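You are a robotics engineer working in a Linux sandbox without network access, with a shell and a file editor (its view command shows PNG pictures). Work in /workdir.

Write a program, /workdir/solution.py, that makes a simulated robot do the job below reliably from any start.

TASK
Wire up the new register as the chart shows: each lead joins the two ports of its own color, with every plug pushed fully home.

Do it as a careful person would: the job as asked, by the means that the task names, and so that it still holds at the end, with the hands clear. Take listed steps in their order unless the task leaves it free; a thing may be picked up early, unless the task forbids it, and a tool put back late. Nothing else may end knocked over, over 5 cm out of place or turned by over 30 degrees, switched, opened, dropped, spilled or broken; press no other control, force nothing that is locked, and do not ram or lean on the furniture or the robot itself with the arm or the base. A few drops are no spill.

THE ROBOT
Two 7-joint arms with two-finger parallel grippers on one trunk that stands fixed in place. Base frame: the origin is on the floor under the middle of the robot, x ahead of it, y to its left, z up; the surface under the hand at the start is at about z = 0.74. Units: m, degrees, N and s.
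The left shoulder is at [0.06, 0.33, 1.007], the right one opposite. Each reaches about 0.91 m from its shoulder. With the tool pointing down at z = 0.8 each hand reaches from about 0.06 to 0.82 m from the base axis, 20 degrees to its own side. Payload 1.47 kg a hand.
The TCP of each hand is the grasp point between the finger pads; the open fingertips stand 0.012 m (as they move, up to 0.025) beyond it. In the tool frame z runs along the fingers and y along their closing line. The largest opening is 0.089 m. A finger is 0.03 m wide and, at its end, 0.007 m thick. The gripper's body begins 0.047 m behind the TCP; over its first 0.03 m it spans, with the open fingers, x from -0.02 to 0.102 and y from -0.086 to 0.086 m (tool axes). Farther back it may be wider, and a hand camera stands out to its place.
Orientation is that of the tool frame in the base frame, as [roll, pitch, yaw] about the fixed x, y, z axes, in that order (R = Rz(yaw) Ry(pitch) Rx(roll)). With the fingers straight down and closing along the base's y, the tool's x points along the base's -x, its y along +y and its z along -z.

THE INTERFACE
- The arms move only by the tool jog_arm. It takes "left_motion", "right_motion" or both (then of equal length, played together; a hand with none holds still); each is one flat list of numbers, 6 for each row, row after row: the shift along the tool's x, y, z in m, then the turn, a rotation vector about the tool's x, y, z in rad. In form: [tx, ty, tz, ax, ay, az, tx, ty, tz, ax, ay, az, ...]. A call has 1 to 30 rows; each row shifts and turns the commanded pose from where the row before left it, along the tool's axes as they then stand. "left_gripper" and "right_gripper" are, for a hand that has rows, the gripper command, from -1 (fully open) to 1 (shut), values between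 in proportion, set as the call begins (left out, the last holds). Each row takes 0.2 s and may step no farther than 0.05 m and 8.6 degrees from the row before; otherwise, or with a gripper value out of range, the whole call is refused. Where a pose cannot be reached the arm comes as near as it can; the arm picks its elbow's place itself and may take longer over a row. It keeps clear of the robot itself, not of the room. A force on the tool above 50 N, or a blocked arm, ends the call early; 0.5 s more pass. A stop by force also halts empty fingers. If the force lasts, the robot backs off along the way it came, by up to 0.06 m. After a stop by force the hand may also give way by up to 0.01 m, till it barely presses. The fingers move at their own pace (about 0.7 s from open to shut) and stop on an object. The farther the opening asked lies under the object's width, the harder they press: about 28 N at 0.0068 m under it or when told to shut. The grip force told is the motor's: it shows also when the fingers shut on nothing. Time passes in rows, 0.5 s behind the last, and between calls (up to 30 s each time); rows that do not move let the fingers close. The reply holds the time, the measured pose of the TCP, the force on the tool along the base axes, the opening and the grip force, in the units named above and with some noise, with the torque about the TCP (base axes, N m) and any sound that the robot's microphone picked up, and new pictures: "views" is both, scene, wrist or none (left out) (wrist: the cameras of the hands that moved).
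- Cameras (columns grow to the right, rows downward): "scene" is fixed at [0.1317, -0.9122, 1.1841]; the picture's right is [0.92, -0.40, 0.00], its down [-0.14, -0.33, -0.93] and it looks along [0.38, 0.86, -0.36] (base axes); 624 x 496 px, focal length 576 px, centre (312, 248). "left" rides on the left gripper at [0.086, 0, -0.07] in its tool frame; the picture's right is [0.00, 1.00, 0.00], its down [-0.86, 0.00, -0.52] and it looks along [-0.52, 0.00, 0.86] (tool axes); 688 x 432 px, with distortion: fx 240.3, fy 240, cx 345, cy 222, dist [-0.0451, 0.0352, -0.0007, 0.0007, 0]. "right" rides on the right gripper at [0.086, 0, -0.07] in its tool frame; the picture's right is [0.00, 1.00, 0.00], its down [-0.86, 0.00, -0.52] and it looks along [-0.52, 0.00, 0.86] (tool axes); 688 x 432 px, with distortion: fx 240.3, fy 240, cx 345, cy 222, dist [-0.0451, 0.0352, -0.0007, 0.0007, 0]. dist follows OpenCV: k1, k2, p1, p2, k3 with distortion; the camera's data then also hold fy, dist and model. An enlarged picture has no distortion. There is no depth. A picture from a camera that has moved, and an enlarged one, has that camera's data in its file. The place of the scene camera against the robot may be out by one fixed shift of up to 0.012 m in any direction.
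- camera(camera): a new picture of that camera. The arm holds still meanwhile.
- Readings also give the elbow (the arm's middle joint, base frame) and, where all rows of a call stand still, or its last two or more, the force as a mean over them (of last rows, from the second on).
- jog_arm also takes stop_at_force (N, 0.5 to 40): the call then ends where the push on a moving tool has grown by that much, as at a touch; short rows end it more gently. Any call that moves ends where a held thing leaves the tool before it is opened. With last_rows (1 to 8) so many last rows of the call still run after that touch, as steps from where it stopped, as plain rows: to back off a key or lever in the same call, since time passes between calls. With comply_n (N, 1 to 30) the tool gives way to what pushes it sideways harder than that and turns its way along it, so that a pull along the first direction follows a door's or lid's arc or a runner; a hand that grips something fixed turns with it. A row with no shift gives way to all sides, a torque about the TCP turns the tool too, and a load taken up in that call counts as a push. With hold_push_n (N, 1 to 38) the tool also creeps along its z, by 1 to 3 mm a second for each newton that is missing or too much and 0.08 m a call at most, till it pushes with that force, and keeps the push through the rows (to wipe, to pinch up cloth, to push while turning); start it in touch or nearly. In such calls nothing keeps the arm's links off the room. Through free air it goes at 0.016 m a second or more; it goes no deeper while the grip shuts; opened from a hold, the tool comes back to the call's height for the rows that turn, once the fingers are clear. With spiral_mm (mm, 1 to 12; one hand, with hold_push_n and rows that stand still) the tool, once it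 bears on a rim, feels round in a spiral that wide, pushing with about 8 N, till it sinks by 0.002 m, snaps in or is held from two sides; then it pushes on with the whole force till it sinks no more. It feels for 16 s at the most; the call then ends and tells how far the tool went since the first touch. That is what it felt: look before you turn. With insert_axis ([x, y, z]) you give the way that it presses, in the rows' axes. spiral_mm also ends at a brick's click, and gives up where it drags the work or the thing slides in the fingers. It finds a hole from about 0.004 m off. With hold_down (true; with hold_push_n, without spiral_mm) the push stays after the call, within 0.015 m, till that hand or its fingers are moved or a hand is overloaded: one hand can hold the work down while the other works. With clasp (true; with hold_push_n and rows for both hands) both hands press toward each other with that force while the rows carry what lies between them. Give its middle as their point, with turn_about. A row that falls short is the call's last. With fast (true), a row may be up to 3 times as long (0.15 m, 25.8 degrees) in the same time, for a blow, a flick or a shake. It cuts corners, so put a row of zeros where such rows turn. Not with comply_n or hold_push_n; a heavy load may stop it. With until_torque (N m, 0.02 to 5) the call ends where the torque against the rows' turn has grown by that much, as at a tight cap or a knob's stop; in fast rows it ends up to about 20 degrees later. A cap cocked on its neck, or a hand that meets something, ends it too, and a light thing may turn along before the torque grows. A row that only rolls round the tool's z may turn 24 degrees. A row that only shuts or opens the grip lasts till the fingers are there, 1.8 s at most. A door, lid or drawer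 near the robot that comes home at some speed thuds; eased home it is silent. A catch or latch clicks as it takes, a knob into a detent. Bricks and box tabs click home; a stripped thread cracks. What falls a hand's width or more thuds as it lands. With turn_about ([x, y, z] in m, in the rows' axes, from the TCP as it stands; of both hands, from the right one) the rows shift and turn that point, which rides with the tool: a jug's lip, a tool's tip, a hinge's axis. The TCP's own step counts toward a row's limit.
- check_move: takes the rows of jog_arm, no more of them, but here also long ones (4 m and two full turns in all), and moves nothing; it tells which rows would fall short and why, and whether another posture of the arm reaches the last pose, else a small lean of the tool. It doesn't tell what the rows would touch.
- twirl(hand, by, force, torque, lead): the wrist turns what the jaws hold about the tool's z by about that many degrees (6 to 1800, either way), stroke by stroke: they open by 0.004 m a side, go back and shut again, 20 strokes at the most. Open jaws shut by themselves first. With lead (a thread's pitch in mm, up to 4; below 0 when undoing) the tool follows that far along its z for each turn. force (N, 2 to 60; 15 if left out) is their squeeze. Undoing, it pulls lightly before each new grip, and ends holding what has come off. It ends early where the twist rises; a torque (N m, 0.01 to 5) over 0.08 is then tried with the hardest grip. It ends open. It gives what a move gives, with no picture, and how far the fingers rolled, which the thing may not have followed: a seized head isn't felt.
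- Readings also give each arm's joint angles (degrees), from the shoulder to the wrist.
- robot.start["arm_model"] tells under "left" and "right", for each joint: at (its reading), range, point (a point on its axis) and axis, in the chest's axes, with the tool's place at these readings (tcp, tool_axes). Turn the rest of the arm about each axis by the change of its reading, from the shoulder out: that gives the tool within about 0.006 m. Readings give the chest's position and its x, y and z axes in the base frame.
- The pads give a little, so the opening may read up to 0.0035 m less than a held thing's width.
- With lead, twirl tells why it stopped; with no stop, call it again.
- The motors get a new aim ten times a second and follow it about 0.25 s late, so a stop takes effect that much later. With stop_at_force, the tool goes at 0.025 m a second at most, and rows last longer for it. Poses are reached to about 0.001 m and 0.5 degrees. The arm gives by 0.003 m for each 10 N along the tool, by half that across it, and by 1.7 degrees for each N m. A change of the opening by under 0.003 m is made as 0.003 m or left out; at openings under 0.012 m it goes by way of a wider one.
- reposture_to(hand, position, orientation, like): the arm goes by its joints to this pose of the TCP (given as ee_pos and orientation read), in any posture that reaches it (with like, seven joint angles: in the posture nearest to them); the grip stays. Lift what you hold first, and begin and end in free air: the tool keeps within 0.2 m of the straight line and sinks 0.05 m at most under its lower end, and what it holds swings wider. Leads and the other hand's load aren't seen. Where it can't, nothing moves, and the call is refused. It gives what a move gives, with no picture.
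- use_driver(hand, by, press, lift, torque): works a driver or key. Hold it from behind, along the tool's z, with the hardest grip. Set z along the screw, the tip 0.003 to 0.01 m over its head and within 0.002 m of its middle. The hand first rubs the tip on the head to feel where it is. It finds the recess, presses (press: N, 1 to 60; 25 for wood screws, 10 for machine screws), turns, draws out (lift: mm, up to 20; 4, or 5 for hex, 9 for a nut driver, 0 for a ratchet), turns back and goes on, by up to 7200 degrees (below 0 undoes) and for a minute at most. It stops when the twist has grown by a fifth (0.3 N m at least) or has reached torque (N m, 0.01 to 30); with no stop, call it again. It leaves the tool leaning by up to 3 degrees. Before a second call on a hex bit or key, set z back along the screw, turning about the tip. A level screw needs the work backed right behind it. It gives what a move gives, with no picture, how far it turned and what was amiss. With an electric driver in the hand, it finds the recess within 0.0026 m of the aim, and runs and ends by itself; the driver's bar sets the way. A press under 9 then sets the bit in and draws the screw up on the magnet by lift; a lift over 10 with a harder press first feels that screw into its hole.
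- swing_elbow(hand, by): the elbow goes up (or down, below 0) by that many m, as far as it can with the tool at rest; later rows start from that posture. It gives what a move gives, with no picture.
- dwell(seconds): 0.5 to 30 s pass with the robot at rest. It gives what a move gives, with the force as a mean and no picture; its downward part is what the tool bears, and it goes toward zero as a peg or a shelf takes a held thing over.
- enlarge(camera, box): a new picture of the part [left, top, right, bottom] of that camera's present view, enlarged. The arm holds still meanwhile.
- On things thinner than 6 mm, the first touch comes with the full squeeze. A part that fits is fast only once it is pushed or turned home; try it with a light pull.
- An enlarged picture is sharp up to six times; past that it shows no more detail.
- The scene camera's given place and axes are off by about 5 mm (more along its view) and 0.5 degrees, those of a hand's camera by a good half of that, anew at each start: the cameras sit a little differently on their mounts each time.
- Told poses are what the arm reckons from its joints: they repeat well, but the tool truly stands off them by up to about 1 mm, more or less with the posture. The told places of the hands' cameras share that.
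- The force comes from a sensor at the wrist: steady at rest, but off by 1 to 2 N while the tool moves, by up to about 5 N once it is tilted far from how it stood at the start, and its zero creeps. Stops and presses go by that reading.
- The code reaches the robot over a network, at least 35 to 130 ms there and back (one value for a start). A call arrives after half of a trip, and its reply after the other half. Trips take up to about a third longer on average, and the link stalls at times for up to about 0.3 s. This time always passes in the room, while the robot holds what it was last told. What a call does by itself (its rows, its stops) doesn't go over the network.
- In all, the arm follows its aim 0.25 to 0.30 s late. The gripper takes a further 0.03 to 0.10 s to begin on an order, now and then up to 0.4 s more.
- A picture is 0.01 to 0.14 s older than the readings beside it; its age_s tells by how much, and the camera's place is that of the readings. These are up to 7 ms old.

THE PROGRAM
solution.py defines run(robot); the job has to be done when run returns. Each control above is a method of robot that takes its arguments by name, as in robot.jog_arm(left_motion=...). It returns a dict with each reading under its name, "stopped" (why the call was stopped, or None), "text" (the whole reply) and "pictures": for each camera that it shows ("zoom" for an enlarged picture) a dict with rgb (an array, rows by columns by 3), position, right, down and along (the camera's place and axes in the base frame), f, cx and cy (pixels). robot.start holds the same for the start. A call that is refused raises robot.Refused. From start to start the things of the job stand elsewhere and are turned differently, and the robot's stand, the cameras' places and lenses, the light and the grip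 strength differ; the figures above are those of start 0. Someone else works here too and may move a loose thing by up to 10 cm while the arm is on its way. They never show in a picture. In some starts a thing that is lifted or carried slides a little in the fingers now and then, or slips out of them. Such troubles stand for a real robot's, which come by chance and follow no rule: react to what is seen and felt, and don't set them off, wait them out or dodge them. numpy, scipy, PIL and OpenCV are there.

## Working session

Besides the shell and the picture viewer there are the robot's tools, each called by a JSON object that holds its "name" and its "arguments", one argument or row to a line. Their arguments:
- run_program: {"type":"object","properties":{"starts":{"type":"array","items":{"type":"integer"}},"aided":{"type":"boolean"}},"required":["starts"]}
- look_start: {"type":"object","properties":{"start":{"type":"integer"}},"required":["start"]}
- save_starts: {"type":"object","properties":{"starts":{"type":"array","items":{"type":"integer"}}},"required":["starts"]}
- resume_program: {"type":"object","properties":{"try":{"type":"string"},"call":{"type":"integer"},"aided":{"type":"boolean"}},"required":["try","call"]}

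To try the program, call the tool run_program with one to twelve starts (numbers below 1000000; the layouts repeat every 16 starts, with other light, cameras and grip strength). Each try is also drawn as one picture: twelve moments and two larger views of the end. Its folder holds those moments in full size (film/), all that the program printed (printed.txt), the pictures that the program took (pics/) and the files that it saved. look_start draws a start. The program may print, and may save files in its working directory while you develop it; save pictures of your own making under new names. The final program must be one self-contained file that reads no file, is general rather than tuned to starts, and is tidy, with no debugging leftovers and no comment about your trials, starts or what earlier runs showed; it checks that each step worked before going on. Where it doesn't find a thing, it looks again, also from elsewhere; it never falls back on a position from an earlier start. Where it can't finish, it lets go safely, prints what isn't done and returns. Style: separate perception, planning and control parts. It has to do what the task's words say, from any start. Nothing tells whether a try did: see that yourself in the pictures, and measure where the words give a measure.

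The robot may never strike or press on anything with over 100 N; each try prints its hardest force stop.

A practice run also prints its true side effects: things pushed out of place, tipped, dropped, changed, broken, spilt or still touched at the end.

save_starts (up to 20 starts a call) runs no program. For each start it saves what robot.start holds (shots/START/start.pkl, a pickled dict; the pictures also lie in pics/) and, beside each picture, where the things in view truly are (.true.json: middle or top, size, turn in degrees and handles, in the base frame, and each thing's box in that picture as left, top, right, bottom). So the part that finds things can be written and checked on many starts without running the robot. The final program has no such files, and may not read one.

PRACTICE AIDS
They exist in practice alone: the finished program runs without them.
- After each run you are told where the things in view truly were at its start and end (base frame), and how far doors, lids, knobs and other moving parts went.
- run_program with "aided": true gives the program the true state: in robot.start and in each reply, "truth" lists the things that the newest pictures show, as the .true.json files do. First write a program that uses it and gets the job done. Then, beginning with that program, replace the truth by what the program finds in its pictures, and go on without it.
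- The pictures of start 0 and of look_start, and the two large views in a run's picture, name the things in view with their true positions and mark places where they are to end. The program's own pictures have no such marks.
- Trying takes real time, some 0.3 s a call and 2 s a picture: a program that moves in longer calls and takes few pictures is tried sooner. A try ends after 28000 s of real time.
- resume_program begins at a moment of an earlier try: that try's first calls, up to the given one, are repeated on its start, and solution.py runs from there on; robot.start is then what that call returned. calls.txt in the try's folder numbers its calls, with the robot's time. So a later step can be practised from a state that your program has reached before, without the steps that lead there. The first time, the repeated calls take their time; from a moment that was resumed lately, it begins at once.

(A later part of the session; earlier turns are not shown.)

View /tmp/td0.png

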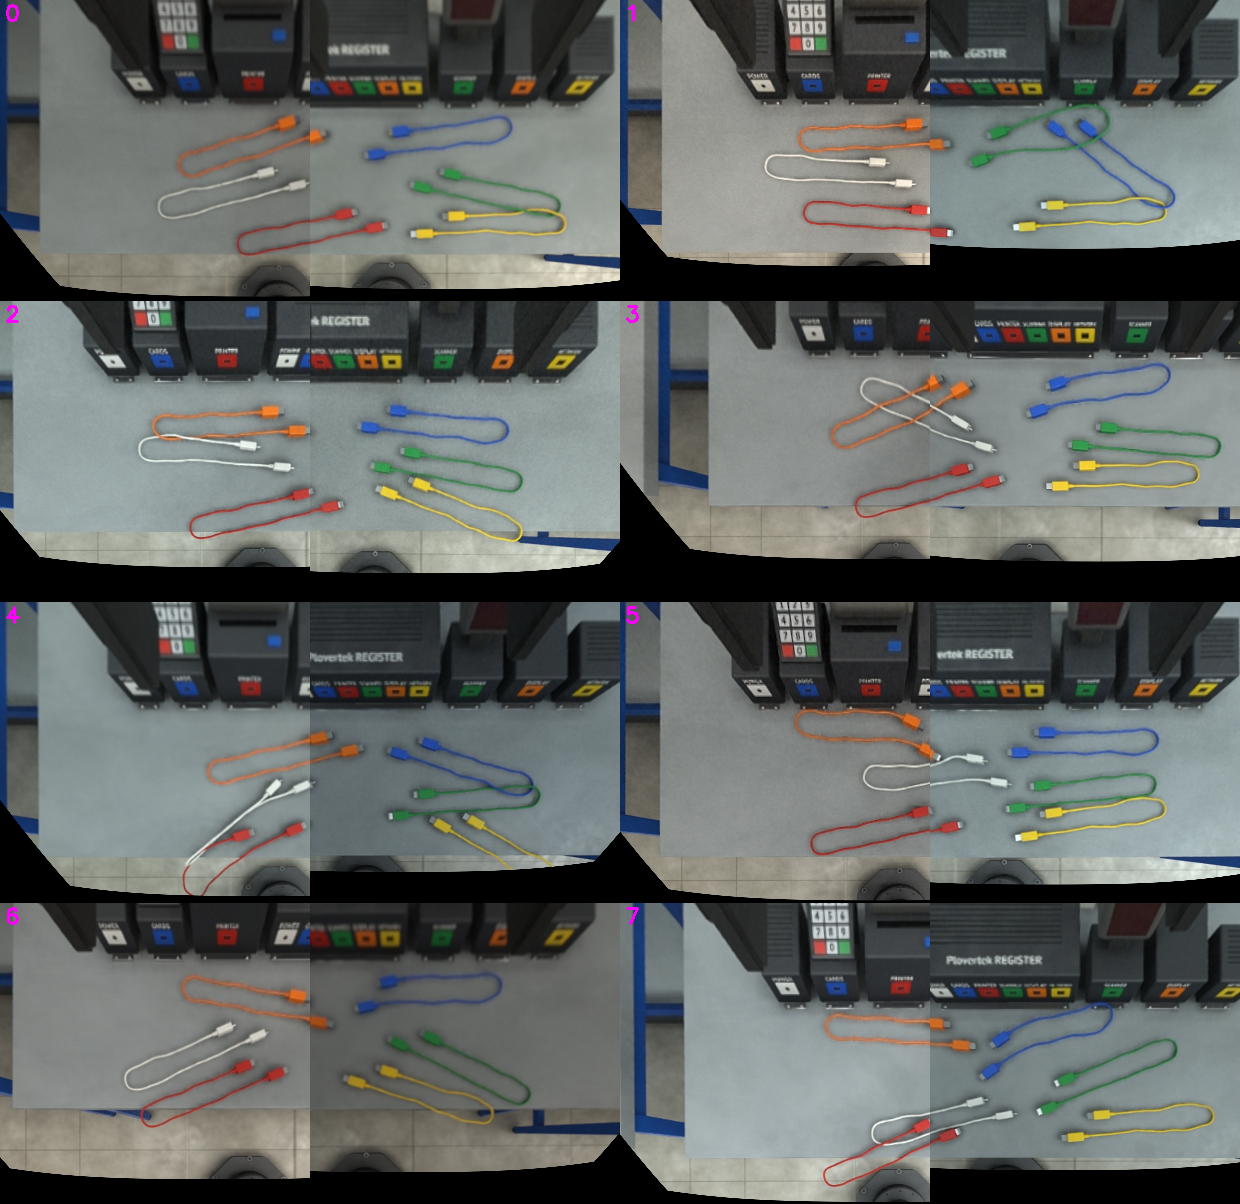

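View /tmp/td1.png

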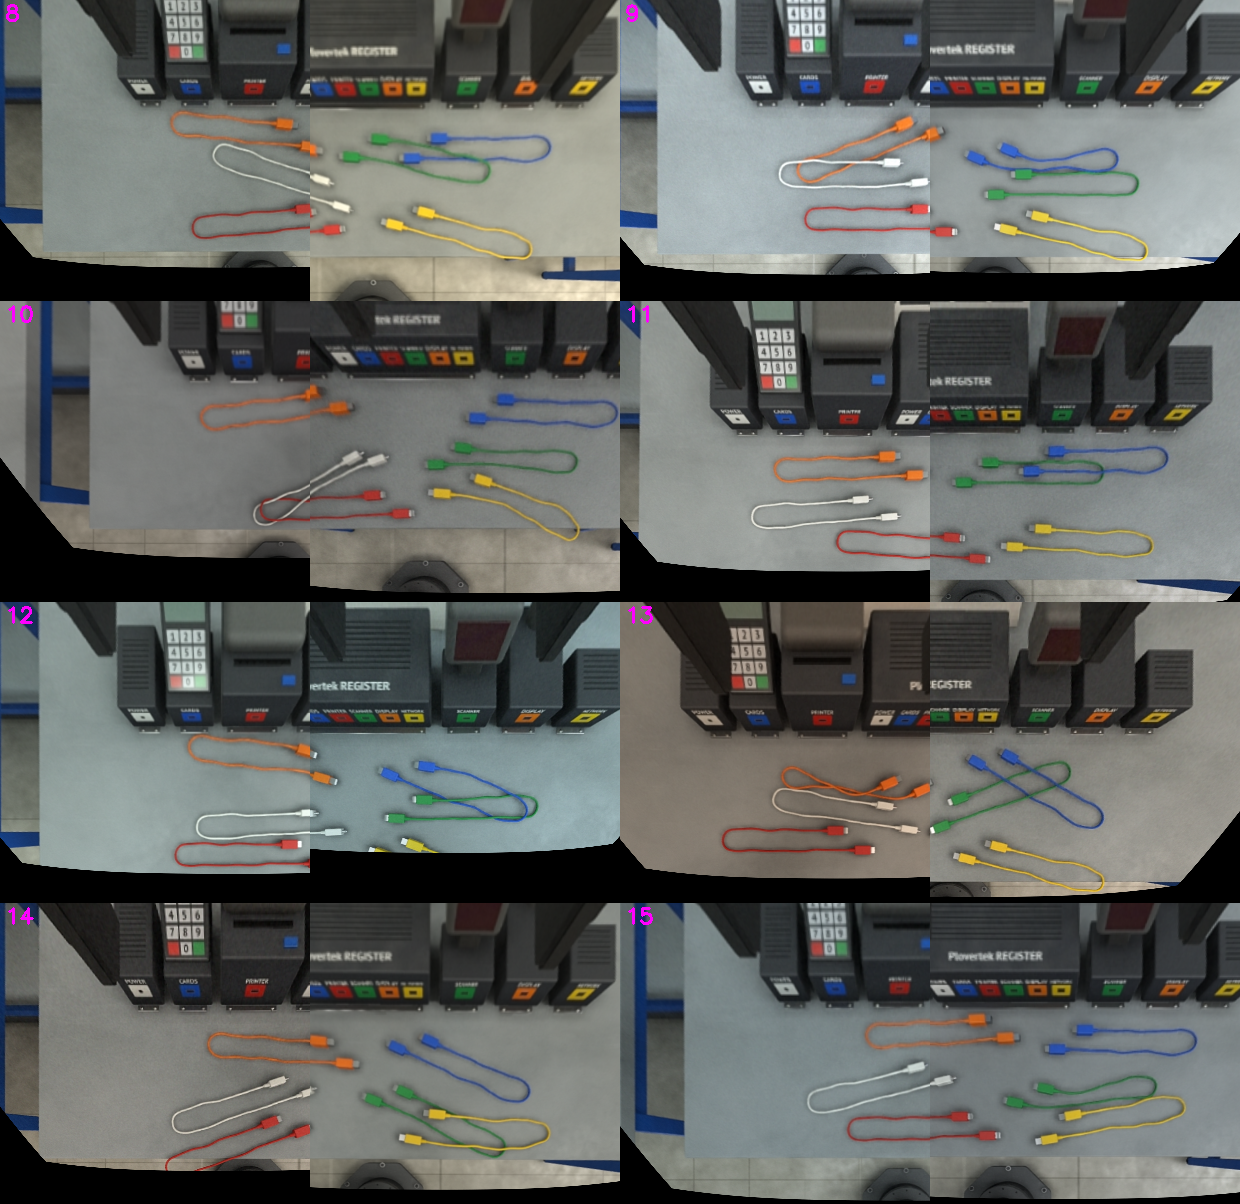

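```bash
mkdir -p /workdir/dev; cd /workdir; cat > dev/base.py <<'EOF'
import pickle, time
import numpy as np
from scipy.spatial.transform import Rotation as Rot

def Rz(d): return Rot.from_euler('z', d, degrees=True).as_matrix()
def Ry(d): return Rot.from_euler('y', d, degrees=True).as_matrix()
def Rx(d): return Rot.from_euler('x', d, degrees=True).as_matrix()
DOWN = np.diag([-1., 1., -1.])

class Arm:
    def __init__(s, robot, side, shared):
        s.r, s.side, s.sh = robot, side, shared
    @property
    def p(s): return np.array(s.sh['last'][s.side + '_ee_pos'])
    @property
    def R(s): return Rot.from_euler('xyz', s.sh['last'][s.side + '_orientation'], degrees=True).as_matrix()
    def rows(s, p, R, step=0.045, turn=8.0, p0=None, R0=None):
        p0 = s.p if p0 is None else p0; R0 = s.R if R0 is None else R0
        rv = Rot.from_matrix(R0.T @ R).as_rotvec()
        n = int(max(1, np.ceil(np.linalg.norm(p - p0) / step), np.ceil(np.degrees(np.linalg.norm(rv)) / turn)))
        out = []
        for k in range(n):
            Rk = R0 @ Rot.from_rotvec(rv * k / n).as_matrix()
            out.append(np.r_[Rk.T @ (p - p0) / n, rv / n])
        return out
    def jog(s, rows, grip=None, **kw):
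        for k in range(0, len(rows), 30):
            a = {s.side + '_motion': [float(v) for v in np.ravel(rows[k:k + 30])]}
            if grip is not None: a[s.side + '_gripper'] = grip
            s.sh['last'] = r = s.r.jog_arm(**a, **kw)
            if r['stopped']: print('STOPPED', r['stopped']); break
        return r
    def go(s, p, R=None, grip=None, step=0.045, **kw):
        R = s.R if R is None else R
        r = s.jog(s.rows(np.array(p, float), R, step), grip, **kw)
        print(s.side, 'go', np.round(p, 4), '->', s.p, 'rot err', round(np.degrees(np.linalg.norm(Rot.from_matrix(s.R.T @ R).as_rotvec())), 2), 'F', r[s.side + '_wrist_force'], 'w', r[s.side + '_gripper_width'], 't', r['clock'], r[s.side + '_joint angles'])
        return r
def save(name, obj):
    pickle.dump(obj, open(name + '.pkl', 'wb'))
EOF
cat dev/base.py > solution.py; cat >> solution.py <<'EOF'
def run(robot):
    sh = {'last': robot.start}
    L, Rt = Arm(robot, 'left', sh), Arm(robot, 'right', sh)
    log = []
    def cam(c):
        r = robot.camera(camera=c); log.append(r); return r
    def zoom(c, box):
        r = robot.enlarge(camera=c, box=box); log.append(r); return r
    r = zoom('scene', [110, 0, 340, 180]); print(r['text']); print({k: (v if k != 'rgb' else v.shape) for k, v in r['pictures']['zoom'].items()})
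    L.go([0.35, 0.35, 1.05], DOWN)
    r = Rt.go([0.50, -0.10, 0.83], DOWN, grip=-1); print(r['text'])
    r = cam('right'); print(r['text'])
    cam('scene')
    r = zoom('right', [230, 150, 460, 294]); print({k: (v if k != 'rgb' else v.shape) for k, v in r['pictures']['zoom'].items()})
    Rt.go([0.56, -0.03, 0.80], DOWN)
    cam('right')
    zoom('right', [230, 200, 460, 344])
    cam('scene')
    zoom('scene', [230, 100, 520, 330])
    Rt.go([0.56, -0.14, 0.80], DOWN)
    cam('right')
    zoom('right', [230, 200, 460, 344])
    # plugs, seen from their tips
    for p in ([0.44, 0.05, 0.80], [0.535, 0.02, 0.80], [0.36, -0.10, 0.80]):
        Rt.go(p, Rz(-90) @ DOWN @ np.eye(3) if False else Rz(90) @ DOWN)
        cam('right'); zoom('right', [230, 100, 460, 244])
    save('log', log)
EOF
```

```text
(no output)
```

{"name": "run_program", "arguments": {
  "starts": [0],
  "aided": true
}}

```text
start 0: the program ran to its end; ended at 13 s after 23 calls; force stops 0; side effects: none; picture: runs/002_start0/film.png
truly, at the start (base frame, m): white lead middle [0.402, 0.199, 0.743]; white plug middle [0.426, 0.032, 0.746], turned -166.0 degrees; white plug middle [0.451, 0.094, 0.746], turned -166.0 degrees; blue lead middle [0.531, -0.299, 0.743]; blue plug middle [0.492, -0.135, 0.745], turned 8.0 degrees; blue plug middle [0.537, -0.184, 0.745], turned 8.0 degrees; red lead middle [0.327, 0.037, 0.743]; red plug middle [0.344, -0.131, 0.745], turned -168.0 degrees; red plug middle [0.371, -0.07, 0.745], turned -168.0 degrees; green lead middle [0.405, -0.393, 0.743]; green plug middle [0.425, -0.226, 0.745], turned -13.0 degrees; green plug middle [0.45, -0.287, 0.745], turned -13.0 degrees; orange lead middle [0.493, 0.157, 0.743]; orange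 plug middle [0.526, -0.011, 0.747], turned -163.0 degrees; orange plug middle [0.548, 0.052, 0.747], turned -163.0 degrees; yellow lead middle [0.351, -0.403, 0.744]
truly, at the end (base frame, m): white lead middle [0.402, 0.199, 0.743]; white plug middle [0.426, 0.032, 0.746], turned -166.0 degrees; white plug middle [0.451, 0.094, 0.746], turned -166.0 degrees; blue lead middle [0.531, -0.299, 0.743]; blue plug middle [0.492, -0.135, 0.745], turned 8.0 degrees; blue plug middle [0.537, -0.184, 0.745], turned 8.0 degrees; red lead middle [0.327, 0.037, 0.743]; red plug middle [0.344, -0.131, 0.745], turned -168.0 degrees; red plug middle [0.371, -0.07, 0.745], turned -168.0 degrees; green lead middle [0.405, -0.393, 0.743]; green plug middle [0.425, -0.226, 0.745], turned -13.0 degrees; green plug middle [0.45, -0.287, 0.745], turned -13.0 degrees; orange lead middle [0.493, 0.157, 0.743]; orange plug middle [0.526, -0.011, 0.747], turned -163.0 degrees; orange plug middle [0.548, 0.052, 0.747], turned -163.0 degrees; yellow lead middle [0.351, -0.403, 0.744]
2.71 times; it has an f, cx and cy of its own
{'position': array([ 0.1317, -0.9122,  1.1841]), 'right': array([ 0.9155, -0.4022,  0.    ]), 'down': array([-0.1431, -0.3256, -0.9346]), 'along': array([ 0.3759,  0.8557, -0.3557]), 'f': 1561.8, 'cx': 548.0, 'cy': 672.8, 'age_s': 0.05, 'rgb': (496, 624, 3)}
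left go [0.35 0.35 1.05] -> [0.3494 0.3502 1.0504] rot err 0.14 F [-0.2, -0.3, 0.2] w 0.0888 t 1.9 [37.9, -44.6, -28.8, 135.1, -19.7, 86.0, -162.1]
right go [ 0.5  -0.1   0.83] -> [ 0.5002 -0.1008  0.8294] rot err 0.14 F [0.0, 0.2, 0.3] w 0.0888 t 4.2 [75.1, 24.3, -50.1, 120.2, 25.5, 46.8, -170.5]
clock: 4.2
left_ee_pos: [0.3497, 0.3502, 1.0502]
left_orientation: [180.0, 0.0, 180.0]
left_wrist_force: [-0.2, -0.3, 0.1]
left_wrist_torque: [0.05, -0.02, -0.01]
left_gripper_width: 0.0888
left_grasp_force: 0.0
left_joint angles: [37.9, -44.5, -28.7, 135.1, -19.8, 85.9, -162.0]
left_elbow: [-0.0608, 0.456, 1.2482]
right_ee_pos: [0.5002, -0.1008, 0.8294]
right_orientation: [-179.9, 0.0, 179.9]
right_wrist_force: [0.0, 0.2, 0.3]
right_wrist_torque: [-0.04, 0.0, 0.0]
right_gripper_width: 0.0888
right_grasp_force: 0.1
right_joint angles: [75.1, 24.3, -50.1, 120.2, 25.5, 46.8, -170.5]
right_elbow: [0.1383, -0.194, 1.2601]
right joints allow a turn about the tool's z of: [360.0, -10.0]
chest position: [-0.0, -0.0001, 1.0071]
chest axes: [[1.0, 0.0001, 0.0], [-0.0001, 1.0, 0.0], [0.0, 0.0, 1.0]]
taken
{'position': array([ 0.4144, -0.1001,  0.9002]), 'right': array([ 0.001 ,  1.    , -0.0034]), 'down': array([0.8559, 0.0009, 0.5173]), 'along': array([ 0.5173, -0.0034, -0.8559]), 'f': 710.5, 'cx': 344.4, 'cy': 216.3, 'age_s': 0.032, 'rgb': (433, 688, 3)}
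right go [ 0.56 -0.03  0.8 ] -> [ 0.5604 -0.0291  0.7997] rot err 0.22 F [-0.1, 0.1, 0.5] w 0.0888 t 5.5 [65.0, 41.6, -41.1, 98.0, 32.8, 53.3, -169.2]
right go [ 0.56 -0.14  0.8 ] -> [ 0.5593 -0.1407  0.7993] rot err 0.22 F [0.1, -0.1, -0.1] w 0.0888 t 7.2 [47.7, 28.4, -29.0, 112.5, 19.6, 43.8, -172.8]
right go [0.44 0.05 0.8 ] -> [0.4507 0.0351 0.8005] rot err 7.11 F [0.2, 0.1, 0.0] w 0.0888 t 10.5 [-19.5, 90.0, 95.7, 106.9, -88.6, 95.2, -175.5]
right go [0.535 0.02  0.8  ] -> [0.4502 0.0353 0.8004] rot err 7.11 F [0.2, 0.0, 0.0] w 0.0888 t 11.4 [-19.5, 89.9, 95.6, 106.9, -88.5, 95.2, -175.4]
right go [ 0.36 -0.1   0.8 ] -> [ 0.4041 -0.0361  0.8002] rot err 4.1 F [0.1, 0.1, -0.1] w 0.0888 t 12.8 [-33.2, 99.4, 100.2, 124.8, -91.7, 103.7, -175.3]
```

```bash
cd /workdir; ls runs/002_start0 runs/002_start0/*/; cat runs/002_start0/calls.txt; head -c 1500 runs/002_start0/printed.txt
```

```text
runs/002_start0:
calls.txt
film
film.png
log.pkl
pics
printed.txt
solution.py

runs/002_start0/film/:
00_0s.png
01_0s.png
02_4s.png
03_4s.png
04_4s.png
05_6s.png
06_6s.png
07_11s.png
08_11s.png
09_11s.png
10_13s.png
11_13s.png

runs/002_start0/pics/:
000_left.json
000_left.png
000_right.json
000_right.png
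000_scene.json
000_scene.png
001_zoom.json
001_zoom.png
004_right.json
004_right.png
005_scene.json
005_scene.png
006_zoom.json
006_zoom.png
008_right.json
008_right.png
009_zoom.json
009_zoom.png
010_scene.json
010_scene.png
011_zoom.json
011_zoom.png
013_right.json
013_right.png
014_zoom.json
014_zoom.png
016_right.json
016_right.png
017_zoom.json
017_zoom.png
020_right.json
020_right.png
021_zoom.json
021_zoom.png
023_right.json
023_right.png
024_zoom.json
024_zoom.png
1 0.1 s enlarge
2 1.9 s jog_arm
3 4.2 s jog_arm
4 4.2 s camera
5 4.3 s camera
6 4.3 s enlarge
7 5.5 s jog_arm
8 5.6 s camera
9 5.7 s enlarge
10 5.7 s camera
11 5.8 s enlarge
12 7.2 s jog_arm
13 7.2 s camera
14 7.3 s enlarge
15 10.5 s jog_arm
16 10.6 s camera
17 10.6 s enlarge
18 11.4 s jog_arm
19 11.5 s camera
20 11.5 s enlarge
21 12.8 s jog_arm
22 12.8 s camera
23 12.9 s enlarge
2.71 times; it has an f, cx and cy of its own
{'position': array([ 0.1317, -0.9122,  1.1841]), 'right': array([ 0.9155, -0.4022,  0.    ]), 'down': array([-0.1431, -0.3256, -0.9346]), 'along': array([ 0.3759,  0.8557, -0.3557]), 'f': 1561.8, 'cx': 548.0, 'cy': 672.8, 'age_s': 0.05, 'rgb': (496, 624, 3)}
left go [0.35 0.35 1.05] -> [0.3494 0.3502 1.0504] rot err 0.14 F [-0.2, -0.3, 0.2] w 0.0888 t 1.9 [37.9, -44.6, -28.8, 135.1, -19.7, 86.0, -162.1]
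right go [ 0.5  -0.1   0.83] -> [ 0.5002 -0.1008  0.8294] rot err 0.14 F [0.0, 0.2, 0.3] w 0.0888 t 4.2 [75.1, 24.3, -50.1, 120.2, 25.5, 46.8, -170.5]
clock: 4.2
left_ee_pos: [0.3497, 0.3502, 1.0502]
left_orientation: [180.0, 0.0, 180.0]
left_wrist_force: [-0.2, -0.3, 0.1]
left_wrist_torque: [0.05, -0.02, -0.01]
left_gripper_width: 0.0888
left_grasp_force: 0.0
left_joint angles: [37.9, -44.5, -28.7, 135.1, -19.8, 85.9, -162.0]
left_elbow: [-0.0608, 0.456, 1.2482]
right_ee_pos: [0.5002, -0.1008, 0.8294]
right_orientation: [-179.9, 0.0, 179.9]
right_wrist_force: [0.0, 0.2, 0.3]
right_wrist_torque: [-0.04, 0.0, 0.0]
right_gripper_width: 0.0888
right_grasp_force: 0.1
right_joint angles: [75.1, 24.3, -50.1, 120.2, 25.5, 46.8, -170.5]
right_elbow: [0.1383, -0.194, 1.2601]
right joints allow a turn about the tool's z of: [360.0, -10.0]
chest position: [-0.0, -0.0001, 1.0071]
chest axes: [[1.0, 0.0001, 0.0], [-0.0001, 1.0, 0.0], [0.0, 0.0, 1.0]]
taken
{'position': array([ 0.4144, -0.1001,  0.9002]), 'right': array([ 0.001 ,  1.    , -0.003
```

```bash
cd /workdir; cat > dev/mont.py <<'EOF'
import sys
from PIL import Image, ImageDraw
# usage: mont.py out cols scale files...
out, cols, sc = sys.argv[1], int(sys.argv[2]), float(sys.argv[3])
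ims=[Image.open(f).convert('RGB') for f in sys.argv[4:]]
ims=[im.resize((int(im.width*sc),int(im.height*sc)),Image.LANCZOS) for im in ims]
w=max(i.width for i in ims); h=max(i.height for i in ims)
M=Image.new('RGB',(cols*w,((len(ims)+cols-1)//cols)*h))
for k,(im,f) in enumerate(zip(ims,sys.argv[4:])):
    ImageDraw.Draw(im).text((3,3),f.split('/')[-1],fill=(255,0,255))
    M.paste(im,((k%cols)*w,(k//cols)*h))
M.save(out)
EOF
P=runs/002_start0/pics; python3 dev/mont.py /tmp/a.png 2 1 $P/001_zoom.png $P/011_zoom.png $P/004_right.png $P/008_right.png $P/009_zoom.png $P/014_zoom.png;  python3 dev/mont.py /tmp/b.png 2 1 $P/016_right.png $P/017_zoom.png $P/023_right.png $P/024_zoom.png
```

```text
(no output)
```

View /tmp/a.png

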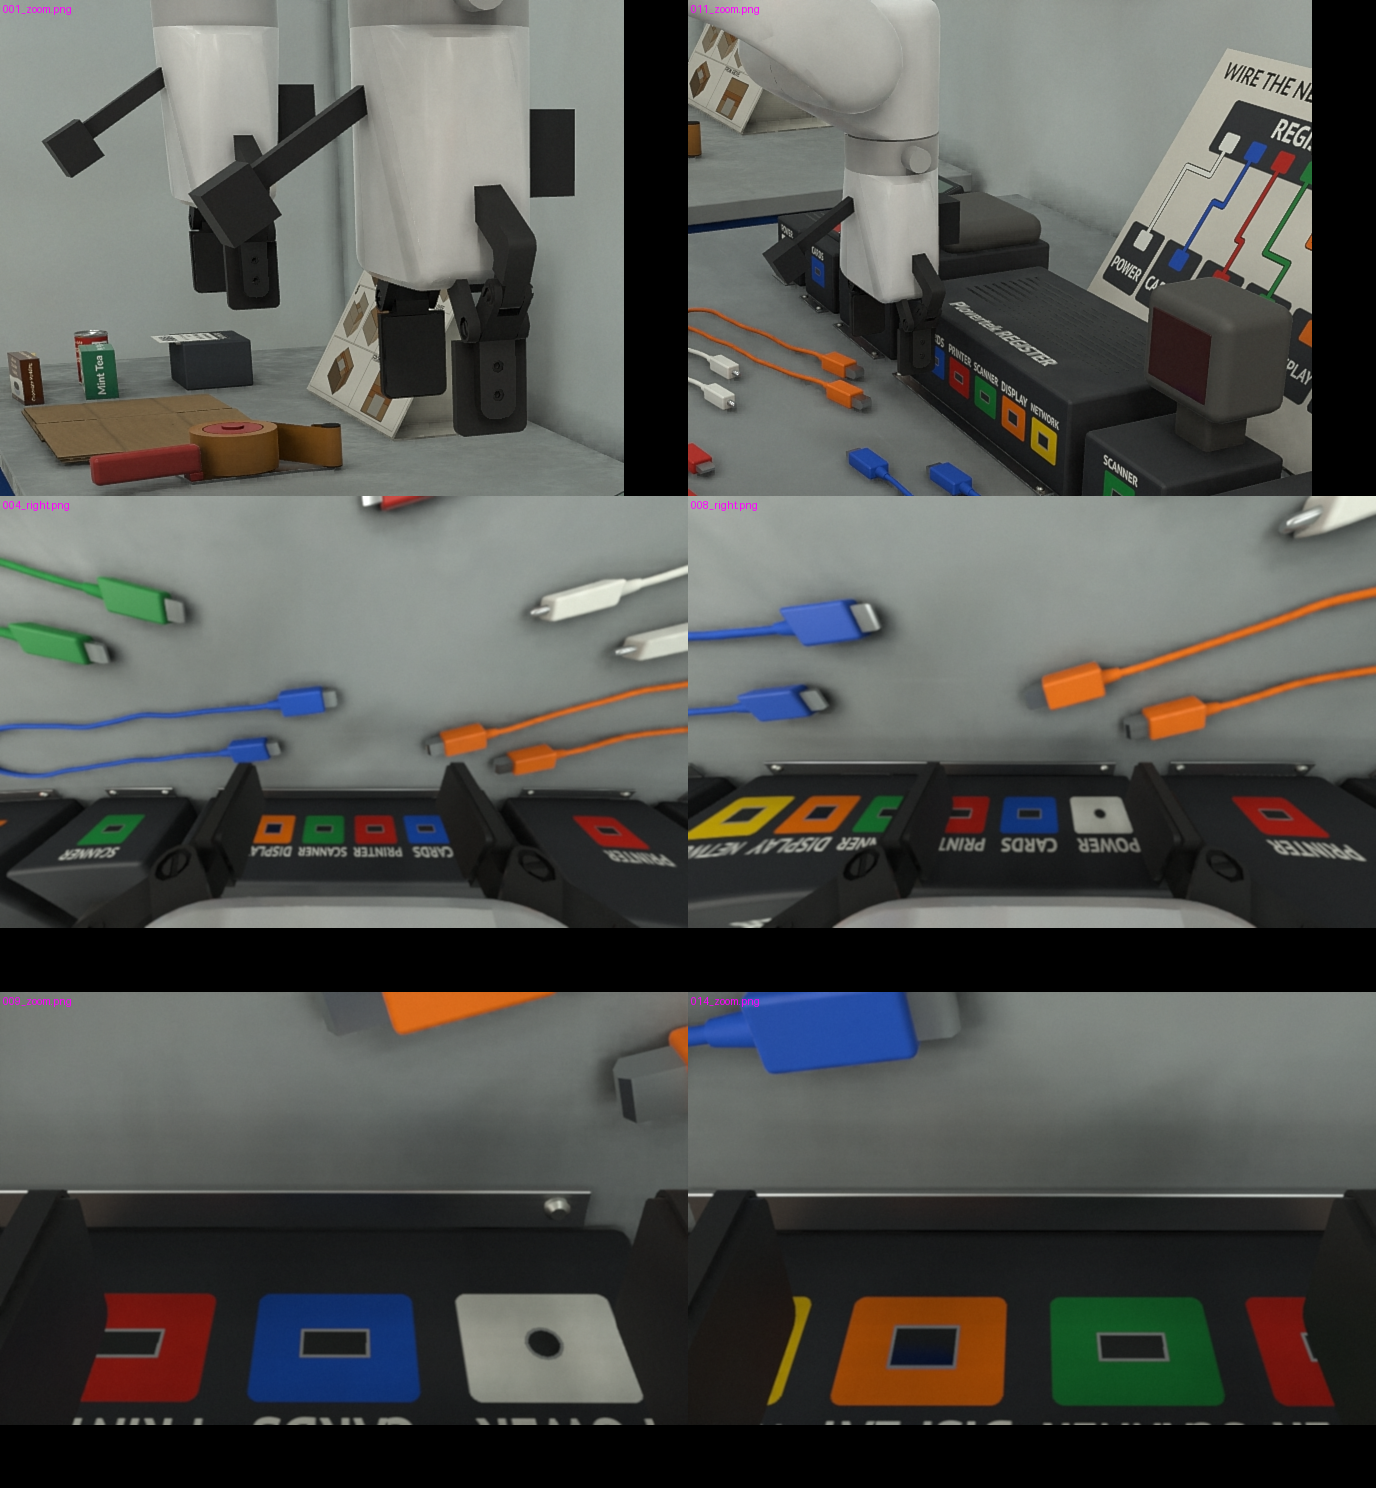

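View /tmp/b.png

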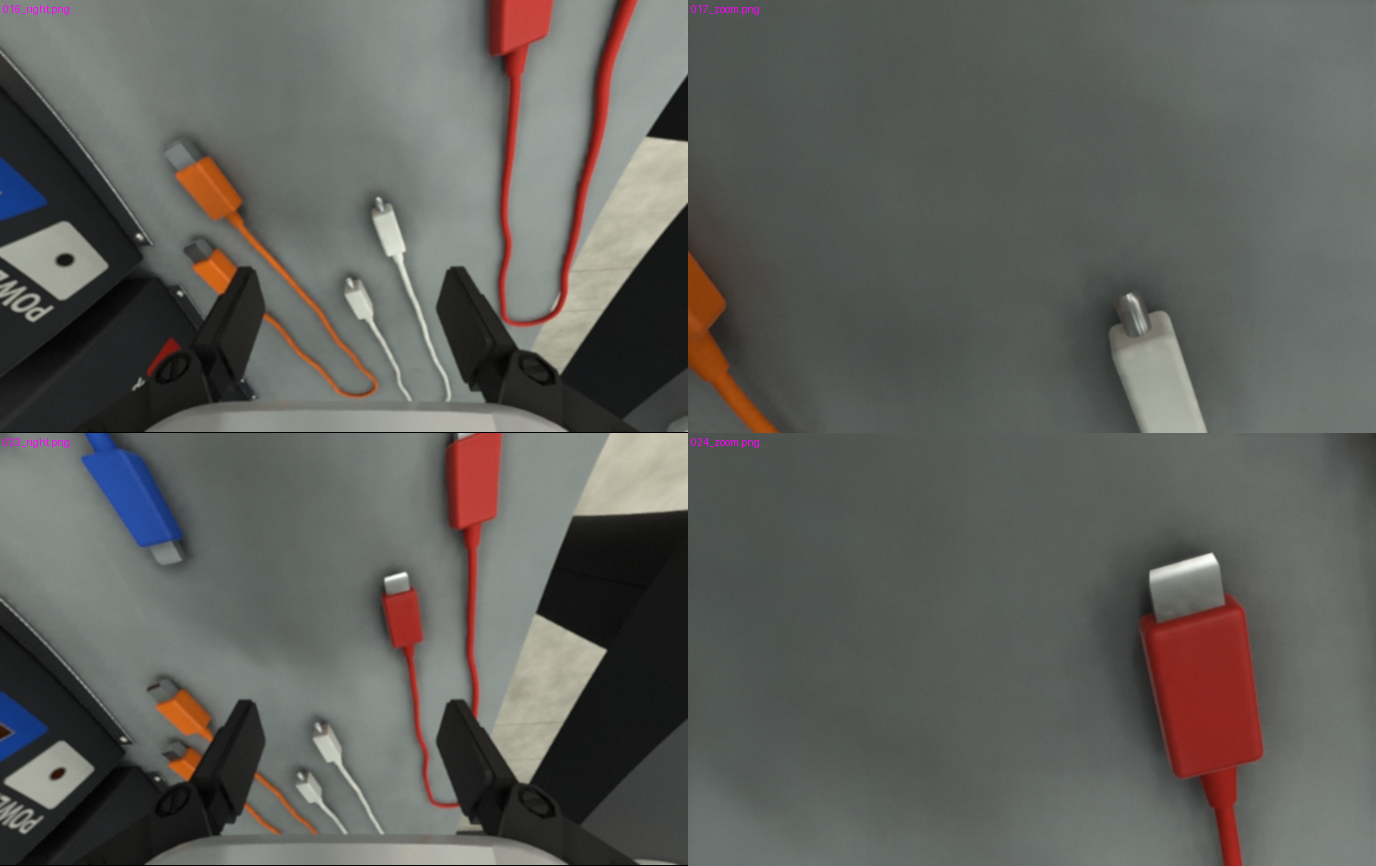

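```bash
cd /workdir; cat > dev/geo.py <<'EOF'
import pickle, numpy as np, cv2, json
from PIL import Image
def proj(p,P):
    d=np.asarray(P,float)-p['position']; x=d@p['right']; y=d@p['down']; z=d@p['along']
    x=x/z; y=y/z
    if 'dist' in p:
        k1,k2,p1,p2,k3=p['dist']; r2=x*x+y*y; g=1+k1*r2+k2*r2*r2+k3*r2**3
        x,y=x*g+2*p1*x*y+p2*(r2+2*x*x), y*g+p1*(r2+2*y*y)+2*p2*x*y
    return np.stack([p['cx']+p['f']*x, p['cy']+p.get('fy',p['f'])*y],-1)
def ray(p,uv):
    uv=np.asarray(uv,float).reshape(-1,1,2)
    K=np.array([[p['f'],0,p['cx']],[0,p.get('fy',p['f']),p['cy']],[0,0,1]])
    n=cv2.undistortPointsIter(uv,K,np.array(p.get('dist',np.zeros(5)),float),None,None,(3,50,1e-9)).reshape(-1,2)
    d=n[:,:1]*p['right']+n[:,1:]*p['down']+p['along']
    return d/np.linalg.norm(d,axis=1,keepdims=True)
def tri(obs):
    A=np.zeros((3,3)); b=np.zeros(3)
    for p,uv in obs:
        d=ray(p,uv)[0]; M=np.eye(3)-np.outer(d,d); A+=M; b+=M@p['position']
    X=np.linalg.solve(A,b)
    return X,[np.round(proj(p,X)-uv,1) for p,uv in obs]
def rect(p,o,a,b,na,nb):
    P=np.asarray(o)+np.arange(nb)[:,None,None]*np.asarray(b)+np.arange(na)[None,:,None]*np.asarray(a)
    uv=proj(p,P).astype('f4')
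    return cv2.remap(p['rgb'],uv[...,0],uv[...,1],cv2.INTER_CUBIC)
def load(run,name):
    p=json.load(open(f'{run}/pics/{name}.json'))
    p={k:(np.array(v) if isinstance(v,list) else v) for k,v in p.items()}
    p['rgb']=np.array(Image.open(f'{run}/pics/{name}.png').convert('RGB'))
    return p
EOF
cat > /tmp/t.py <<'EOF'
import sys; sys.path.insert(0,'dev')
from geo import *
r='runs/002_start0'
a=load(r,'004_right'); z=load(r,'009_zoom'); z2=load(r,'014_zoom'); s=load(r,'011_zoom'); b=load(r,'008_right')
print(tri([(a,(425.5,332)),(z,(335,351))]))
print(tri([(a,(323,333)),(z2,(445,354))]))
print(tri([(b,(341,317.5)),(a,(425.5,332))]))
ims=[rect(p,[0.603,0.05,0.815],[0,-0.0002,0],[0,0,-0.0002],1250,400) for p in (a,z,z2,s)]
Image.fromarray(np.vstack(ims)).save('/tmp/a.png')
log=pickle.load(open(r+'/log.pkl','rb'))
print(log[1].keys()); print(log[1]['truth'][:3] if 'truth' in log[1] else None)
print(log[0]['text'])
EOF
python3 /tmp/t.py
```

```text
(array([ 0.60250347, -0.03120588,  0.77357346]), [array([-0. ,  0.3]), array([ 0.2, -1.1])])
(array([ 0.60029944, -0.1194296 ,  0.77579167]), [array([-0. ,  0.1]), array([ 0. , -0.1])])
(array([ 0.60165664, -0.03154696,  0.77423986]), [array([ 0.1, -0.5]), array([-0. ,  0.4])])
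dict_keys(['stopped', 'text', 'taken', 'truth', 'pictures'])
[{'name': 'white lead', 'centre': [0.402, 0.199, 0.743], 'corners': [[0.42, 0.055, 0.746], [0.397, 0.304, 0.742], [0.366, 0.297, 0.742], [0.42, 0.055, 0.746]], 'top_z': 0.747}, {'name': 'white plug', 'centre': [0.426, 0.032, 0.746], 'size': [0.013, 0.013, 0.052], 'yaw': -166.0, 'tilt': 90, 'foot_top_z': [0.74, 0.753]}, {'name': 'white plug', 'centre': [0.451, 0.094, 0.746], 'size': [0.013, 0.013, 0.052], 'yaw': -166.0, 'tilt': 90, 'foot_top_z': [0.74, 0.753]}]
2.71 times; it has an f, cx and cy of its own
```

View /tmp/a.png

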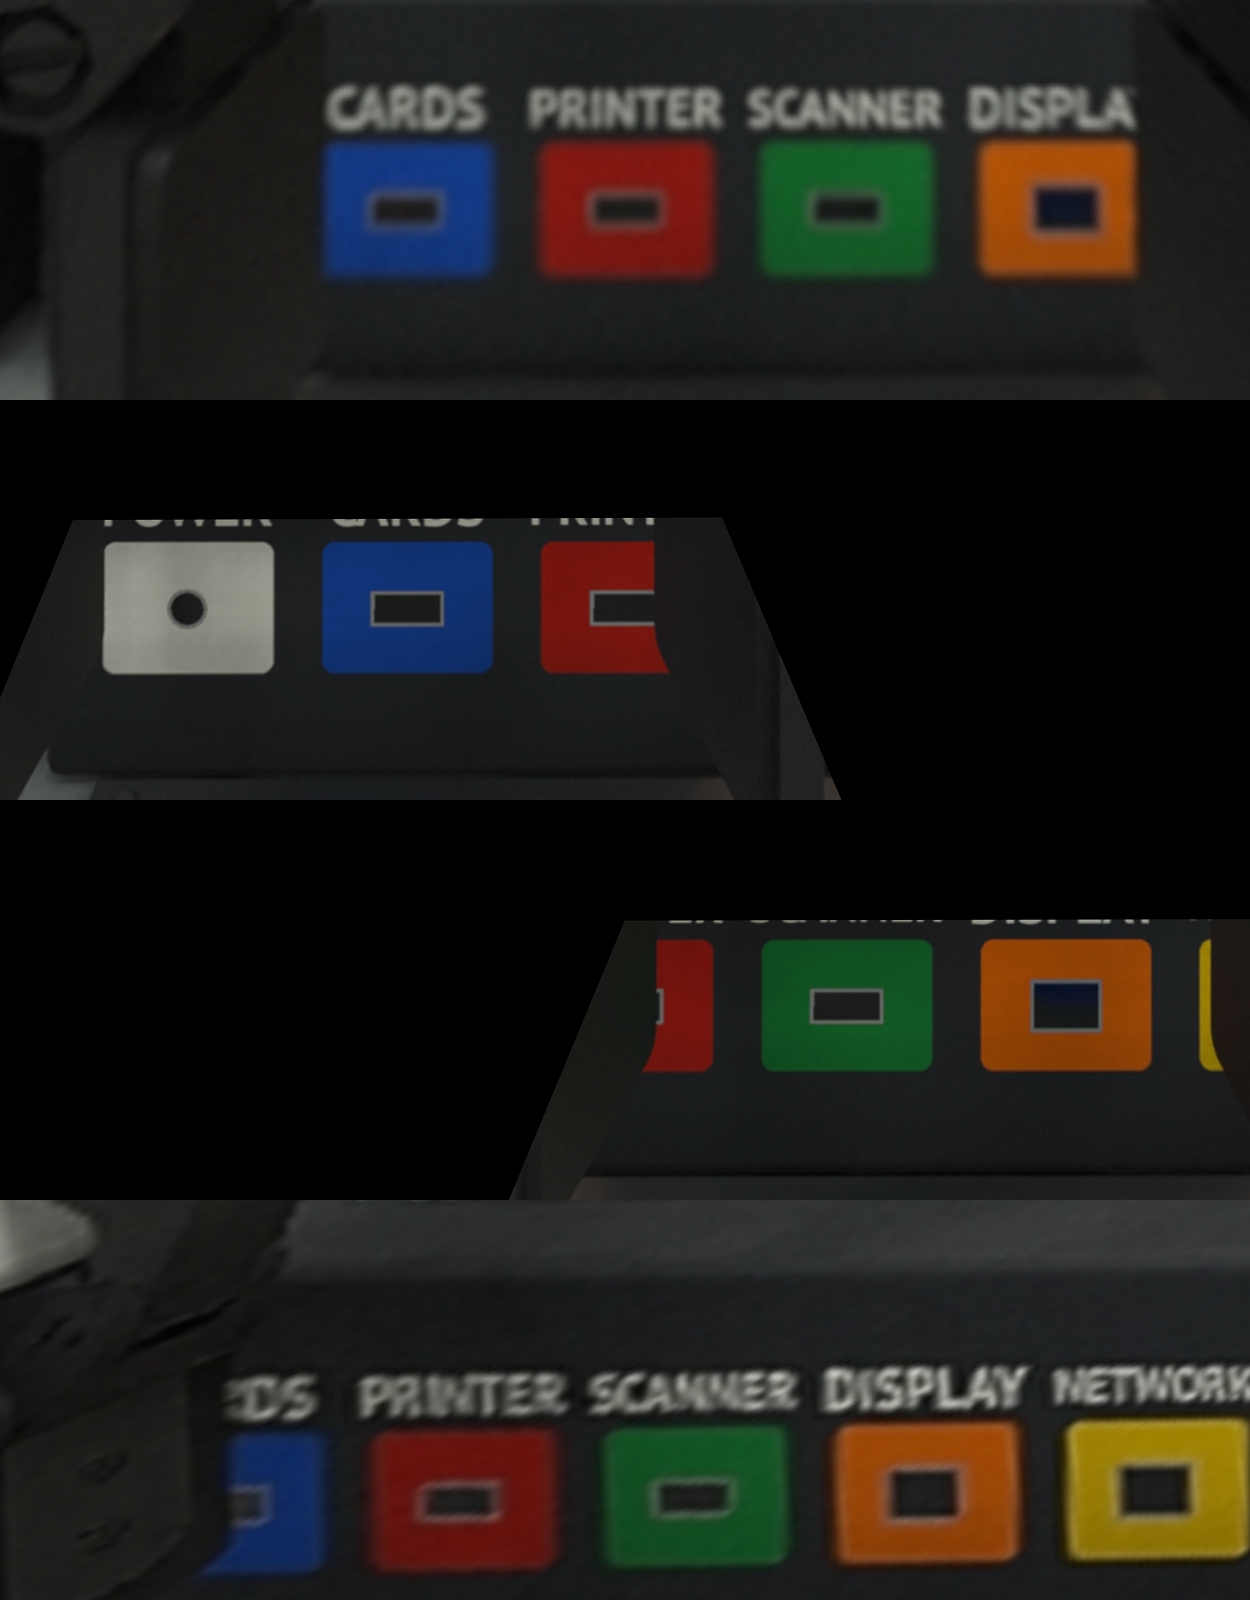

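```bash
cd /workdir; cat dev/base.py > solution.py; cat >> solution.py <<'EOF'
def G(w): return 1 - 2 * w / 0.089
def run(robot):
    sh = {'last': robot.start}
    L, Rt = Arm(robot, 'left', sh), Arm(robot, 'right', sh)
    def cam(c): return robot.camera(camera=c)
    def zoom(c, box): return robot.enlarge(camera=c, box=box)
    L.go([0.35, 0.35, 1.05], DOWN)
    Rt.go([0.44, -0.08, 0.80], DOWN)
    for w in (0.06, 0.04, 0.03, 0.018, 0.0):
        Rt.go([0.44, -0.08, 0.772], DOWN, grip=G(w))
        Rt.go([0.44, -0.08, 0.772], DOWN, grip=G(w))
        Rt.go([0.44, -0.08, 0.755], DOWN, step=0.001, stop_at_force=3)
        r = robot.dwell(seconds=0.5); sh['last'] = r; print('touch', w, r['right_ee_pos'], r['right_wrist_force'], r['right_gripper_width'])
    Rt.go([0.44, -0.08, 0.80], DOWN, grip=G(0.04))
    d = np.array([np.cos(np.radians(-78)), np.sin(np.radians(-78)), 0])
    c = np.array([0.344, -0.131, 0.0]) - 0.004 * d
    R = Rz(-78) @ DOWN
    Rt.go(c + [0, 0, 0.80], R)
    cam('right'); zoom('right', [259, 150, 431, 258])
    Rt.go(c + [0, 0, 0.7665], R)
    zoom('right', [259, 170, 431, 278])
    Rt.jog([np.zeros(6)] * 4, grip=1)
    print(sh['last']['text'])
    cam('right'); zoom('right', [287, 210, 402, 282])
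    Rt.go(c + [0, 0, 0.82], R)
    zoom('right', [287, 210, 402, 282]); cam('scene')
    Rt.go([0.50, -0.0755, 0.82], DOWN)
    cam('scene')
    Rt.go([0.555, -0.0755, 0.795], DOWN)
    cam('right'); zoom('right', [287, 210, 402, 282]); cam('scene')
    print(sh['last']['text'])
EOF
```

```text
(no output)
```

{"name": "run_program", "arguments": {
  "starts": [0]
}}

```text
start 0: the program ran to its end; ended at 46 s after 40 calls; force stops 0; side effects: red till lead a is still touched; picture: runs/003_start0/film.png
truly, at the start (base frame, m): white lead middle [0.402, 0.199, 0.743]; white plug middle [0.426, 0.032, 0.746], turned -166.0 degrees; white plug middle [0.451, 0.094, 0.746], turned -166.0 degrees; blue lead middle [0.531, -0.299, 0.743]; blue plug middle [0.492, -0.135, 0.745], turned 8.0 degrees; blue plug middle [0.537, -0.184, 0.745], turned 8.0 degrees; red lead middle [0.327, 0.037, 0.743]; red plug middle [0.344, -0.131, 0.745], turned -168.0 degrees; red plug middle [0.371, -0.07, 0.745], turned -168.0 degrees; green lead middle [0.405, -0.393, 0.743]; green plug middle [0.425, -0.226, 0.745], turned -13.0 degrees; green plug middle [0.45, -0.287, 0.745], turned -13.0 degrees; orange lead middle [0.493, 0.157, 0.743]; orange plug middle [0.526, -0.011, 0.747], turned -163.0 degrees; orange plug middle [0.548, 0.052, 0.747], turned -163.0 degrees; yellow lead middle [0.351, -0.403, 0.744]
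truly, at the end (base frame, m): white lead middle [0.402, 0.199, 0.743]; white plug middle [0.426, 0.032, 0.746], turned -166.0 degrees; white plug middle [0.451, 0.094, 0.746], turned -166.0 degrees; blue lead middle [0.531, -0.299, 0.743]; blue plug middle [0.492, -0.135, 0.745], turned 8.0 degrees; blue plug middle [0.537, -0.184, 0.745], turned 8.0 degrees; red lead middle [0.418, 0.004, 0.749]; red plug middle [0.559, -0.076, 0.774], turned -90.0 degrees; red plug middle [0.386, -0.098, 0.745], turned 155.0 degrees; green lead middle [0.405, -0.393, 0.743]; green plug middle [0.425, -0.226, 0.745], turned -13.0 degrees; green plug middle [0.45, -0.287, 0.745], turned -13.0 degrees; orange lead middle [0.493, 0.157, 0.743]; orange plug middle [0.526, -0.011, 0.747], turned -163.0 degrees; orange plug middle [0.548, 0.052, 0.747], turned -163.0 degrees; yellow lead middle [0.351, -0.403, 0.744]
.4 [76.8, 17.8, -43.3, 131.3, 20.6, 37.1, -161.4]
right go [ 0.3432 -0.1271  0.8   ] -> [ 0.3436 -0.1263  0.8005] rot err 0.42 F [0.1, -0.1, -0.1] w 0.04 t 38.1 [95.4, -8.1, -61.6, 153.3, -14.3, 31.0, -55.9]
right go [ 0.3432 -0.1271  0.7665] -> [ 0.3439 -0.1277  0.7667] rot err 0.71 F [-0.7, 0.6, -0.6] w 0.04 t 39.1 [95.9, 5.8, -58.4, 153.3, 12.7, 24.7, -76.0]
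clock: 40.7
left_ee_pos: [0.3501, 0.3497, 1.0506]
left_orientation: [180.0, 0.0, 180.0]
left_wrist_force: [-0.2, -0.3, 0.0]
left_mean force: [-0.2, -0.35, 0.09]
left_wrist_torque: [0.05, -0.03, 0.0]
left_gripper_width: 0.0888
left_grasp_force: 0.0
left_joint angles: [38.0, -44.3, -28.7, 134.9, -19.7, 86.0, -162.0]
left_elbow: [-0.06, 0.4561, 1.249]
right_ee_pos: [0.3428, -0.1275, 0.7664]
right_orientation: [-179.4, -0.1, 102.1]
right_wrist_force: [0.1, 0.2, 0.0]
right_mean force: [0.13, 0.0, 0.06]
right_wrist_torque: [-0.02, 0.04, -0.01]
right_gripper_width: 0.0179
right_grasp_force: 28.6
right_joint angles: [96.2, 5.5, -58.6, 153.6, 12.2, 24.6, -75.6]
right_elbow: [0.099, -0.27, 1.296]
right joints allow a turn about the tool's z of: [290.0, -100.0]
chest position: [-0.0, -0.0001, 1.0071]
chest axes: [[1.0, 0.0, 0.0], [0.0, 1.0, 0.0], [0.0, 0.0, 1.0]]
right go [ 0.3432 -0.1271  0.82  ] -> [ 0.3422 -0.1271  0.8203] rot err 0.22 F [0.1, 0.2, -0.2] w 0.0179 t 41.8 [92.0, -13.8, -58.4, 152.3, -20.1, 36.8, -51.5]
right go [ 0.5    -0.0755  0.82  ] -> [ 0.5005 -0.0758  0.8205] rot err 0.55 F [0.0, 0.4, -0.3] w 0.0179 t 44.6 [72.7, 26.0, -45.3, 117.9, 26.0, 45.9, -167.7]
right go [ 0.555  -0.0755  0.795 ] -> [ 0.5552 -0.0762  0.7949] rot err 0.32 F [0.3, 0.0, -0.1] w 0.0179 t 45.8 [59.3, 35.1, -36.1, 106.4, 27.3, 47.3, -171.1]
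clock: 45.8
left_ee_pos: [0.3502, 0.3496, 1.0506]
left_orientation: [180.0, 0.0, 180.0]
left_wrist_force: [-0.2, -0.2, 0.0]
left_wrist_torque: [0.03, -0.03, 0.0]
left_gripper_width: 0.0888
left_grasp_force: 0.1
left_joint angles: [38.0, -44.4, -28.7, 134.9, -19.7, 85.9, -162.0]
left_elbow: [-0.06, 0.4561, 1.249]
right_ee_pos: [0.5552, -0.0762, 0.7949]
right_orientation: [180.0, 0.1, -179.7]
right_wrist_force: [0.3, 0.0, -0.1]
right_wrist_torque: [0.0, 0.04, 0.0]
right_gripper_width: 0.0179
right_grasp_force: 27.1
right_joint angles: [59.3, 35.1, -36.1, 106.4, 27.3, 47.3, -171.1]
right_elbow: [0.1901, -0.1711, 1.2221]
right joints allow a turn about the tool's z of: [360.0, -60.0]
chest position: [-0.0, -0.0001, 1.0071]
chest axes: [[1.0, 0.0, 0.0], [0.0, 1.0, 0.0], [0.0, 0.0, 1.0]]
```

```bash
cd /workdir; grep -E "touch|STOP" runs/003_start0/printed.txt; ls runs/003_start0/pics/*.png | xargs -n1 basename | tr '\n' ' '; P=runs/003_start0/pics; python3 dev/mont.py /tmp/a.png 3 0.8 $(ls $P/*.png | tail -n +4)
```

```text
STOPPED stopped in row 14 (right hand): the force on the tool changed by as much as was asked; the commanded pose now lies on the row's line, as far along as the tool got
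touch 0.06 [0.4406, -0.0795, 0.761] [0.0, 0.0, 0.6] 0.06
STOPPED stopped in row 10 (right hand): the force on the tool changed by as much as was asked; the commanded pose now lies on the row's line, as far along as the tool got
touch 0.04 [0.4406, -0.0795, 0.764] [0.1, 0.1, -0.1] 0.04
STOPPED stopped in row 10 (right hand): the force on the tool changed by as much as was asked; the commanded pose now lies on the row's line, as far along as the tool got
touch 0.03 [0.4399, -0.0799, 0.7648] [0.0, 0.1, 0.3] 0.0299
STOPPED stopped in row 9 (right hand): the force on the tool changed by as much as was asked; the commanded pose now lies on the row's line, as far along as the tool got
touch 0.018 [0.44, -0.0801, 0.7652] [0.0, 0.3, 0.0] 0.0179
STOPPED stopped in row 10 (right hand): the force on the tool changed by as much as was asked; the commanded pose now lies on the row's line, as far along as the tool got
touch 0.0 [0.4403, -0.0796, 0.7644] [0.1, 0.2, 0.2] 0.0
000_left.png 000_right.png 000_scene.png 031_right.png 032_zoom.png 034_zoom.png 037_right.png 038_zoom.png 040_zoom.png 041_scene.png 043_scene.png 045_right.png 046_zoom.png 047_scene.png 
```

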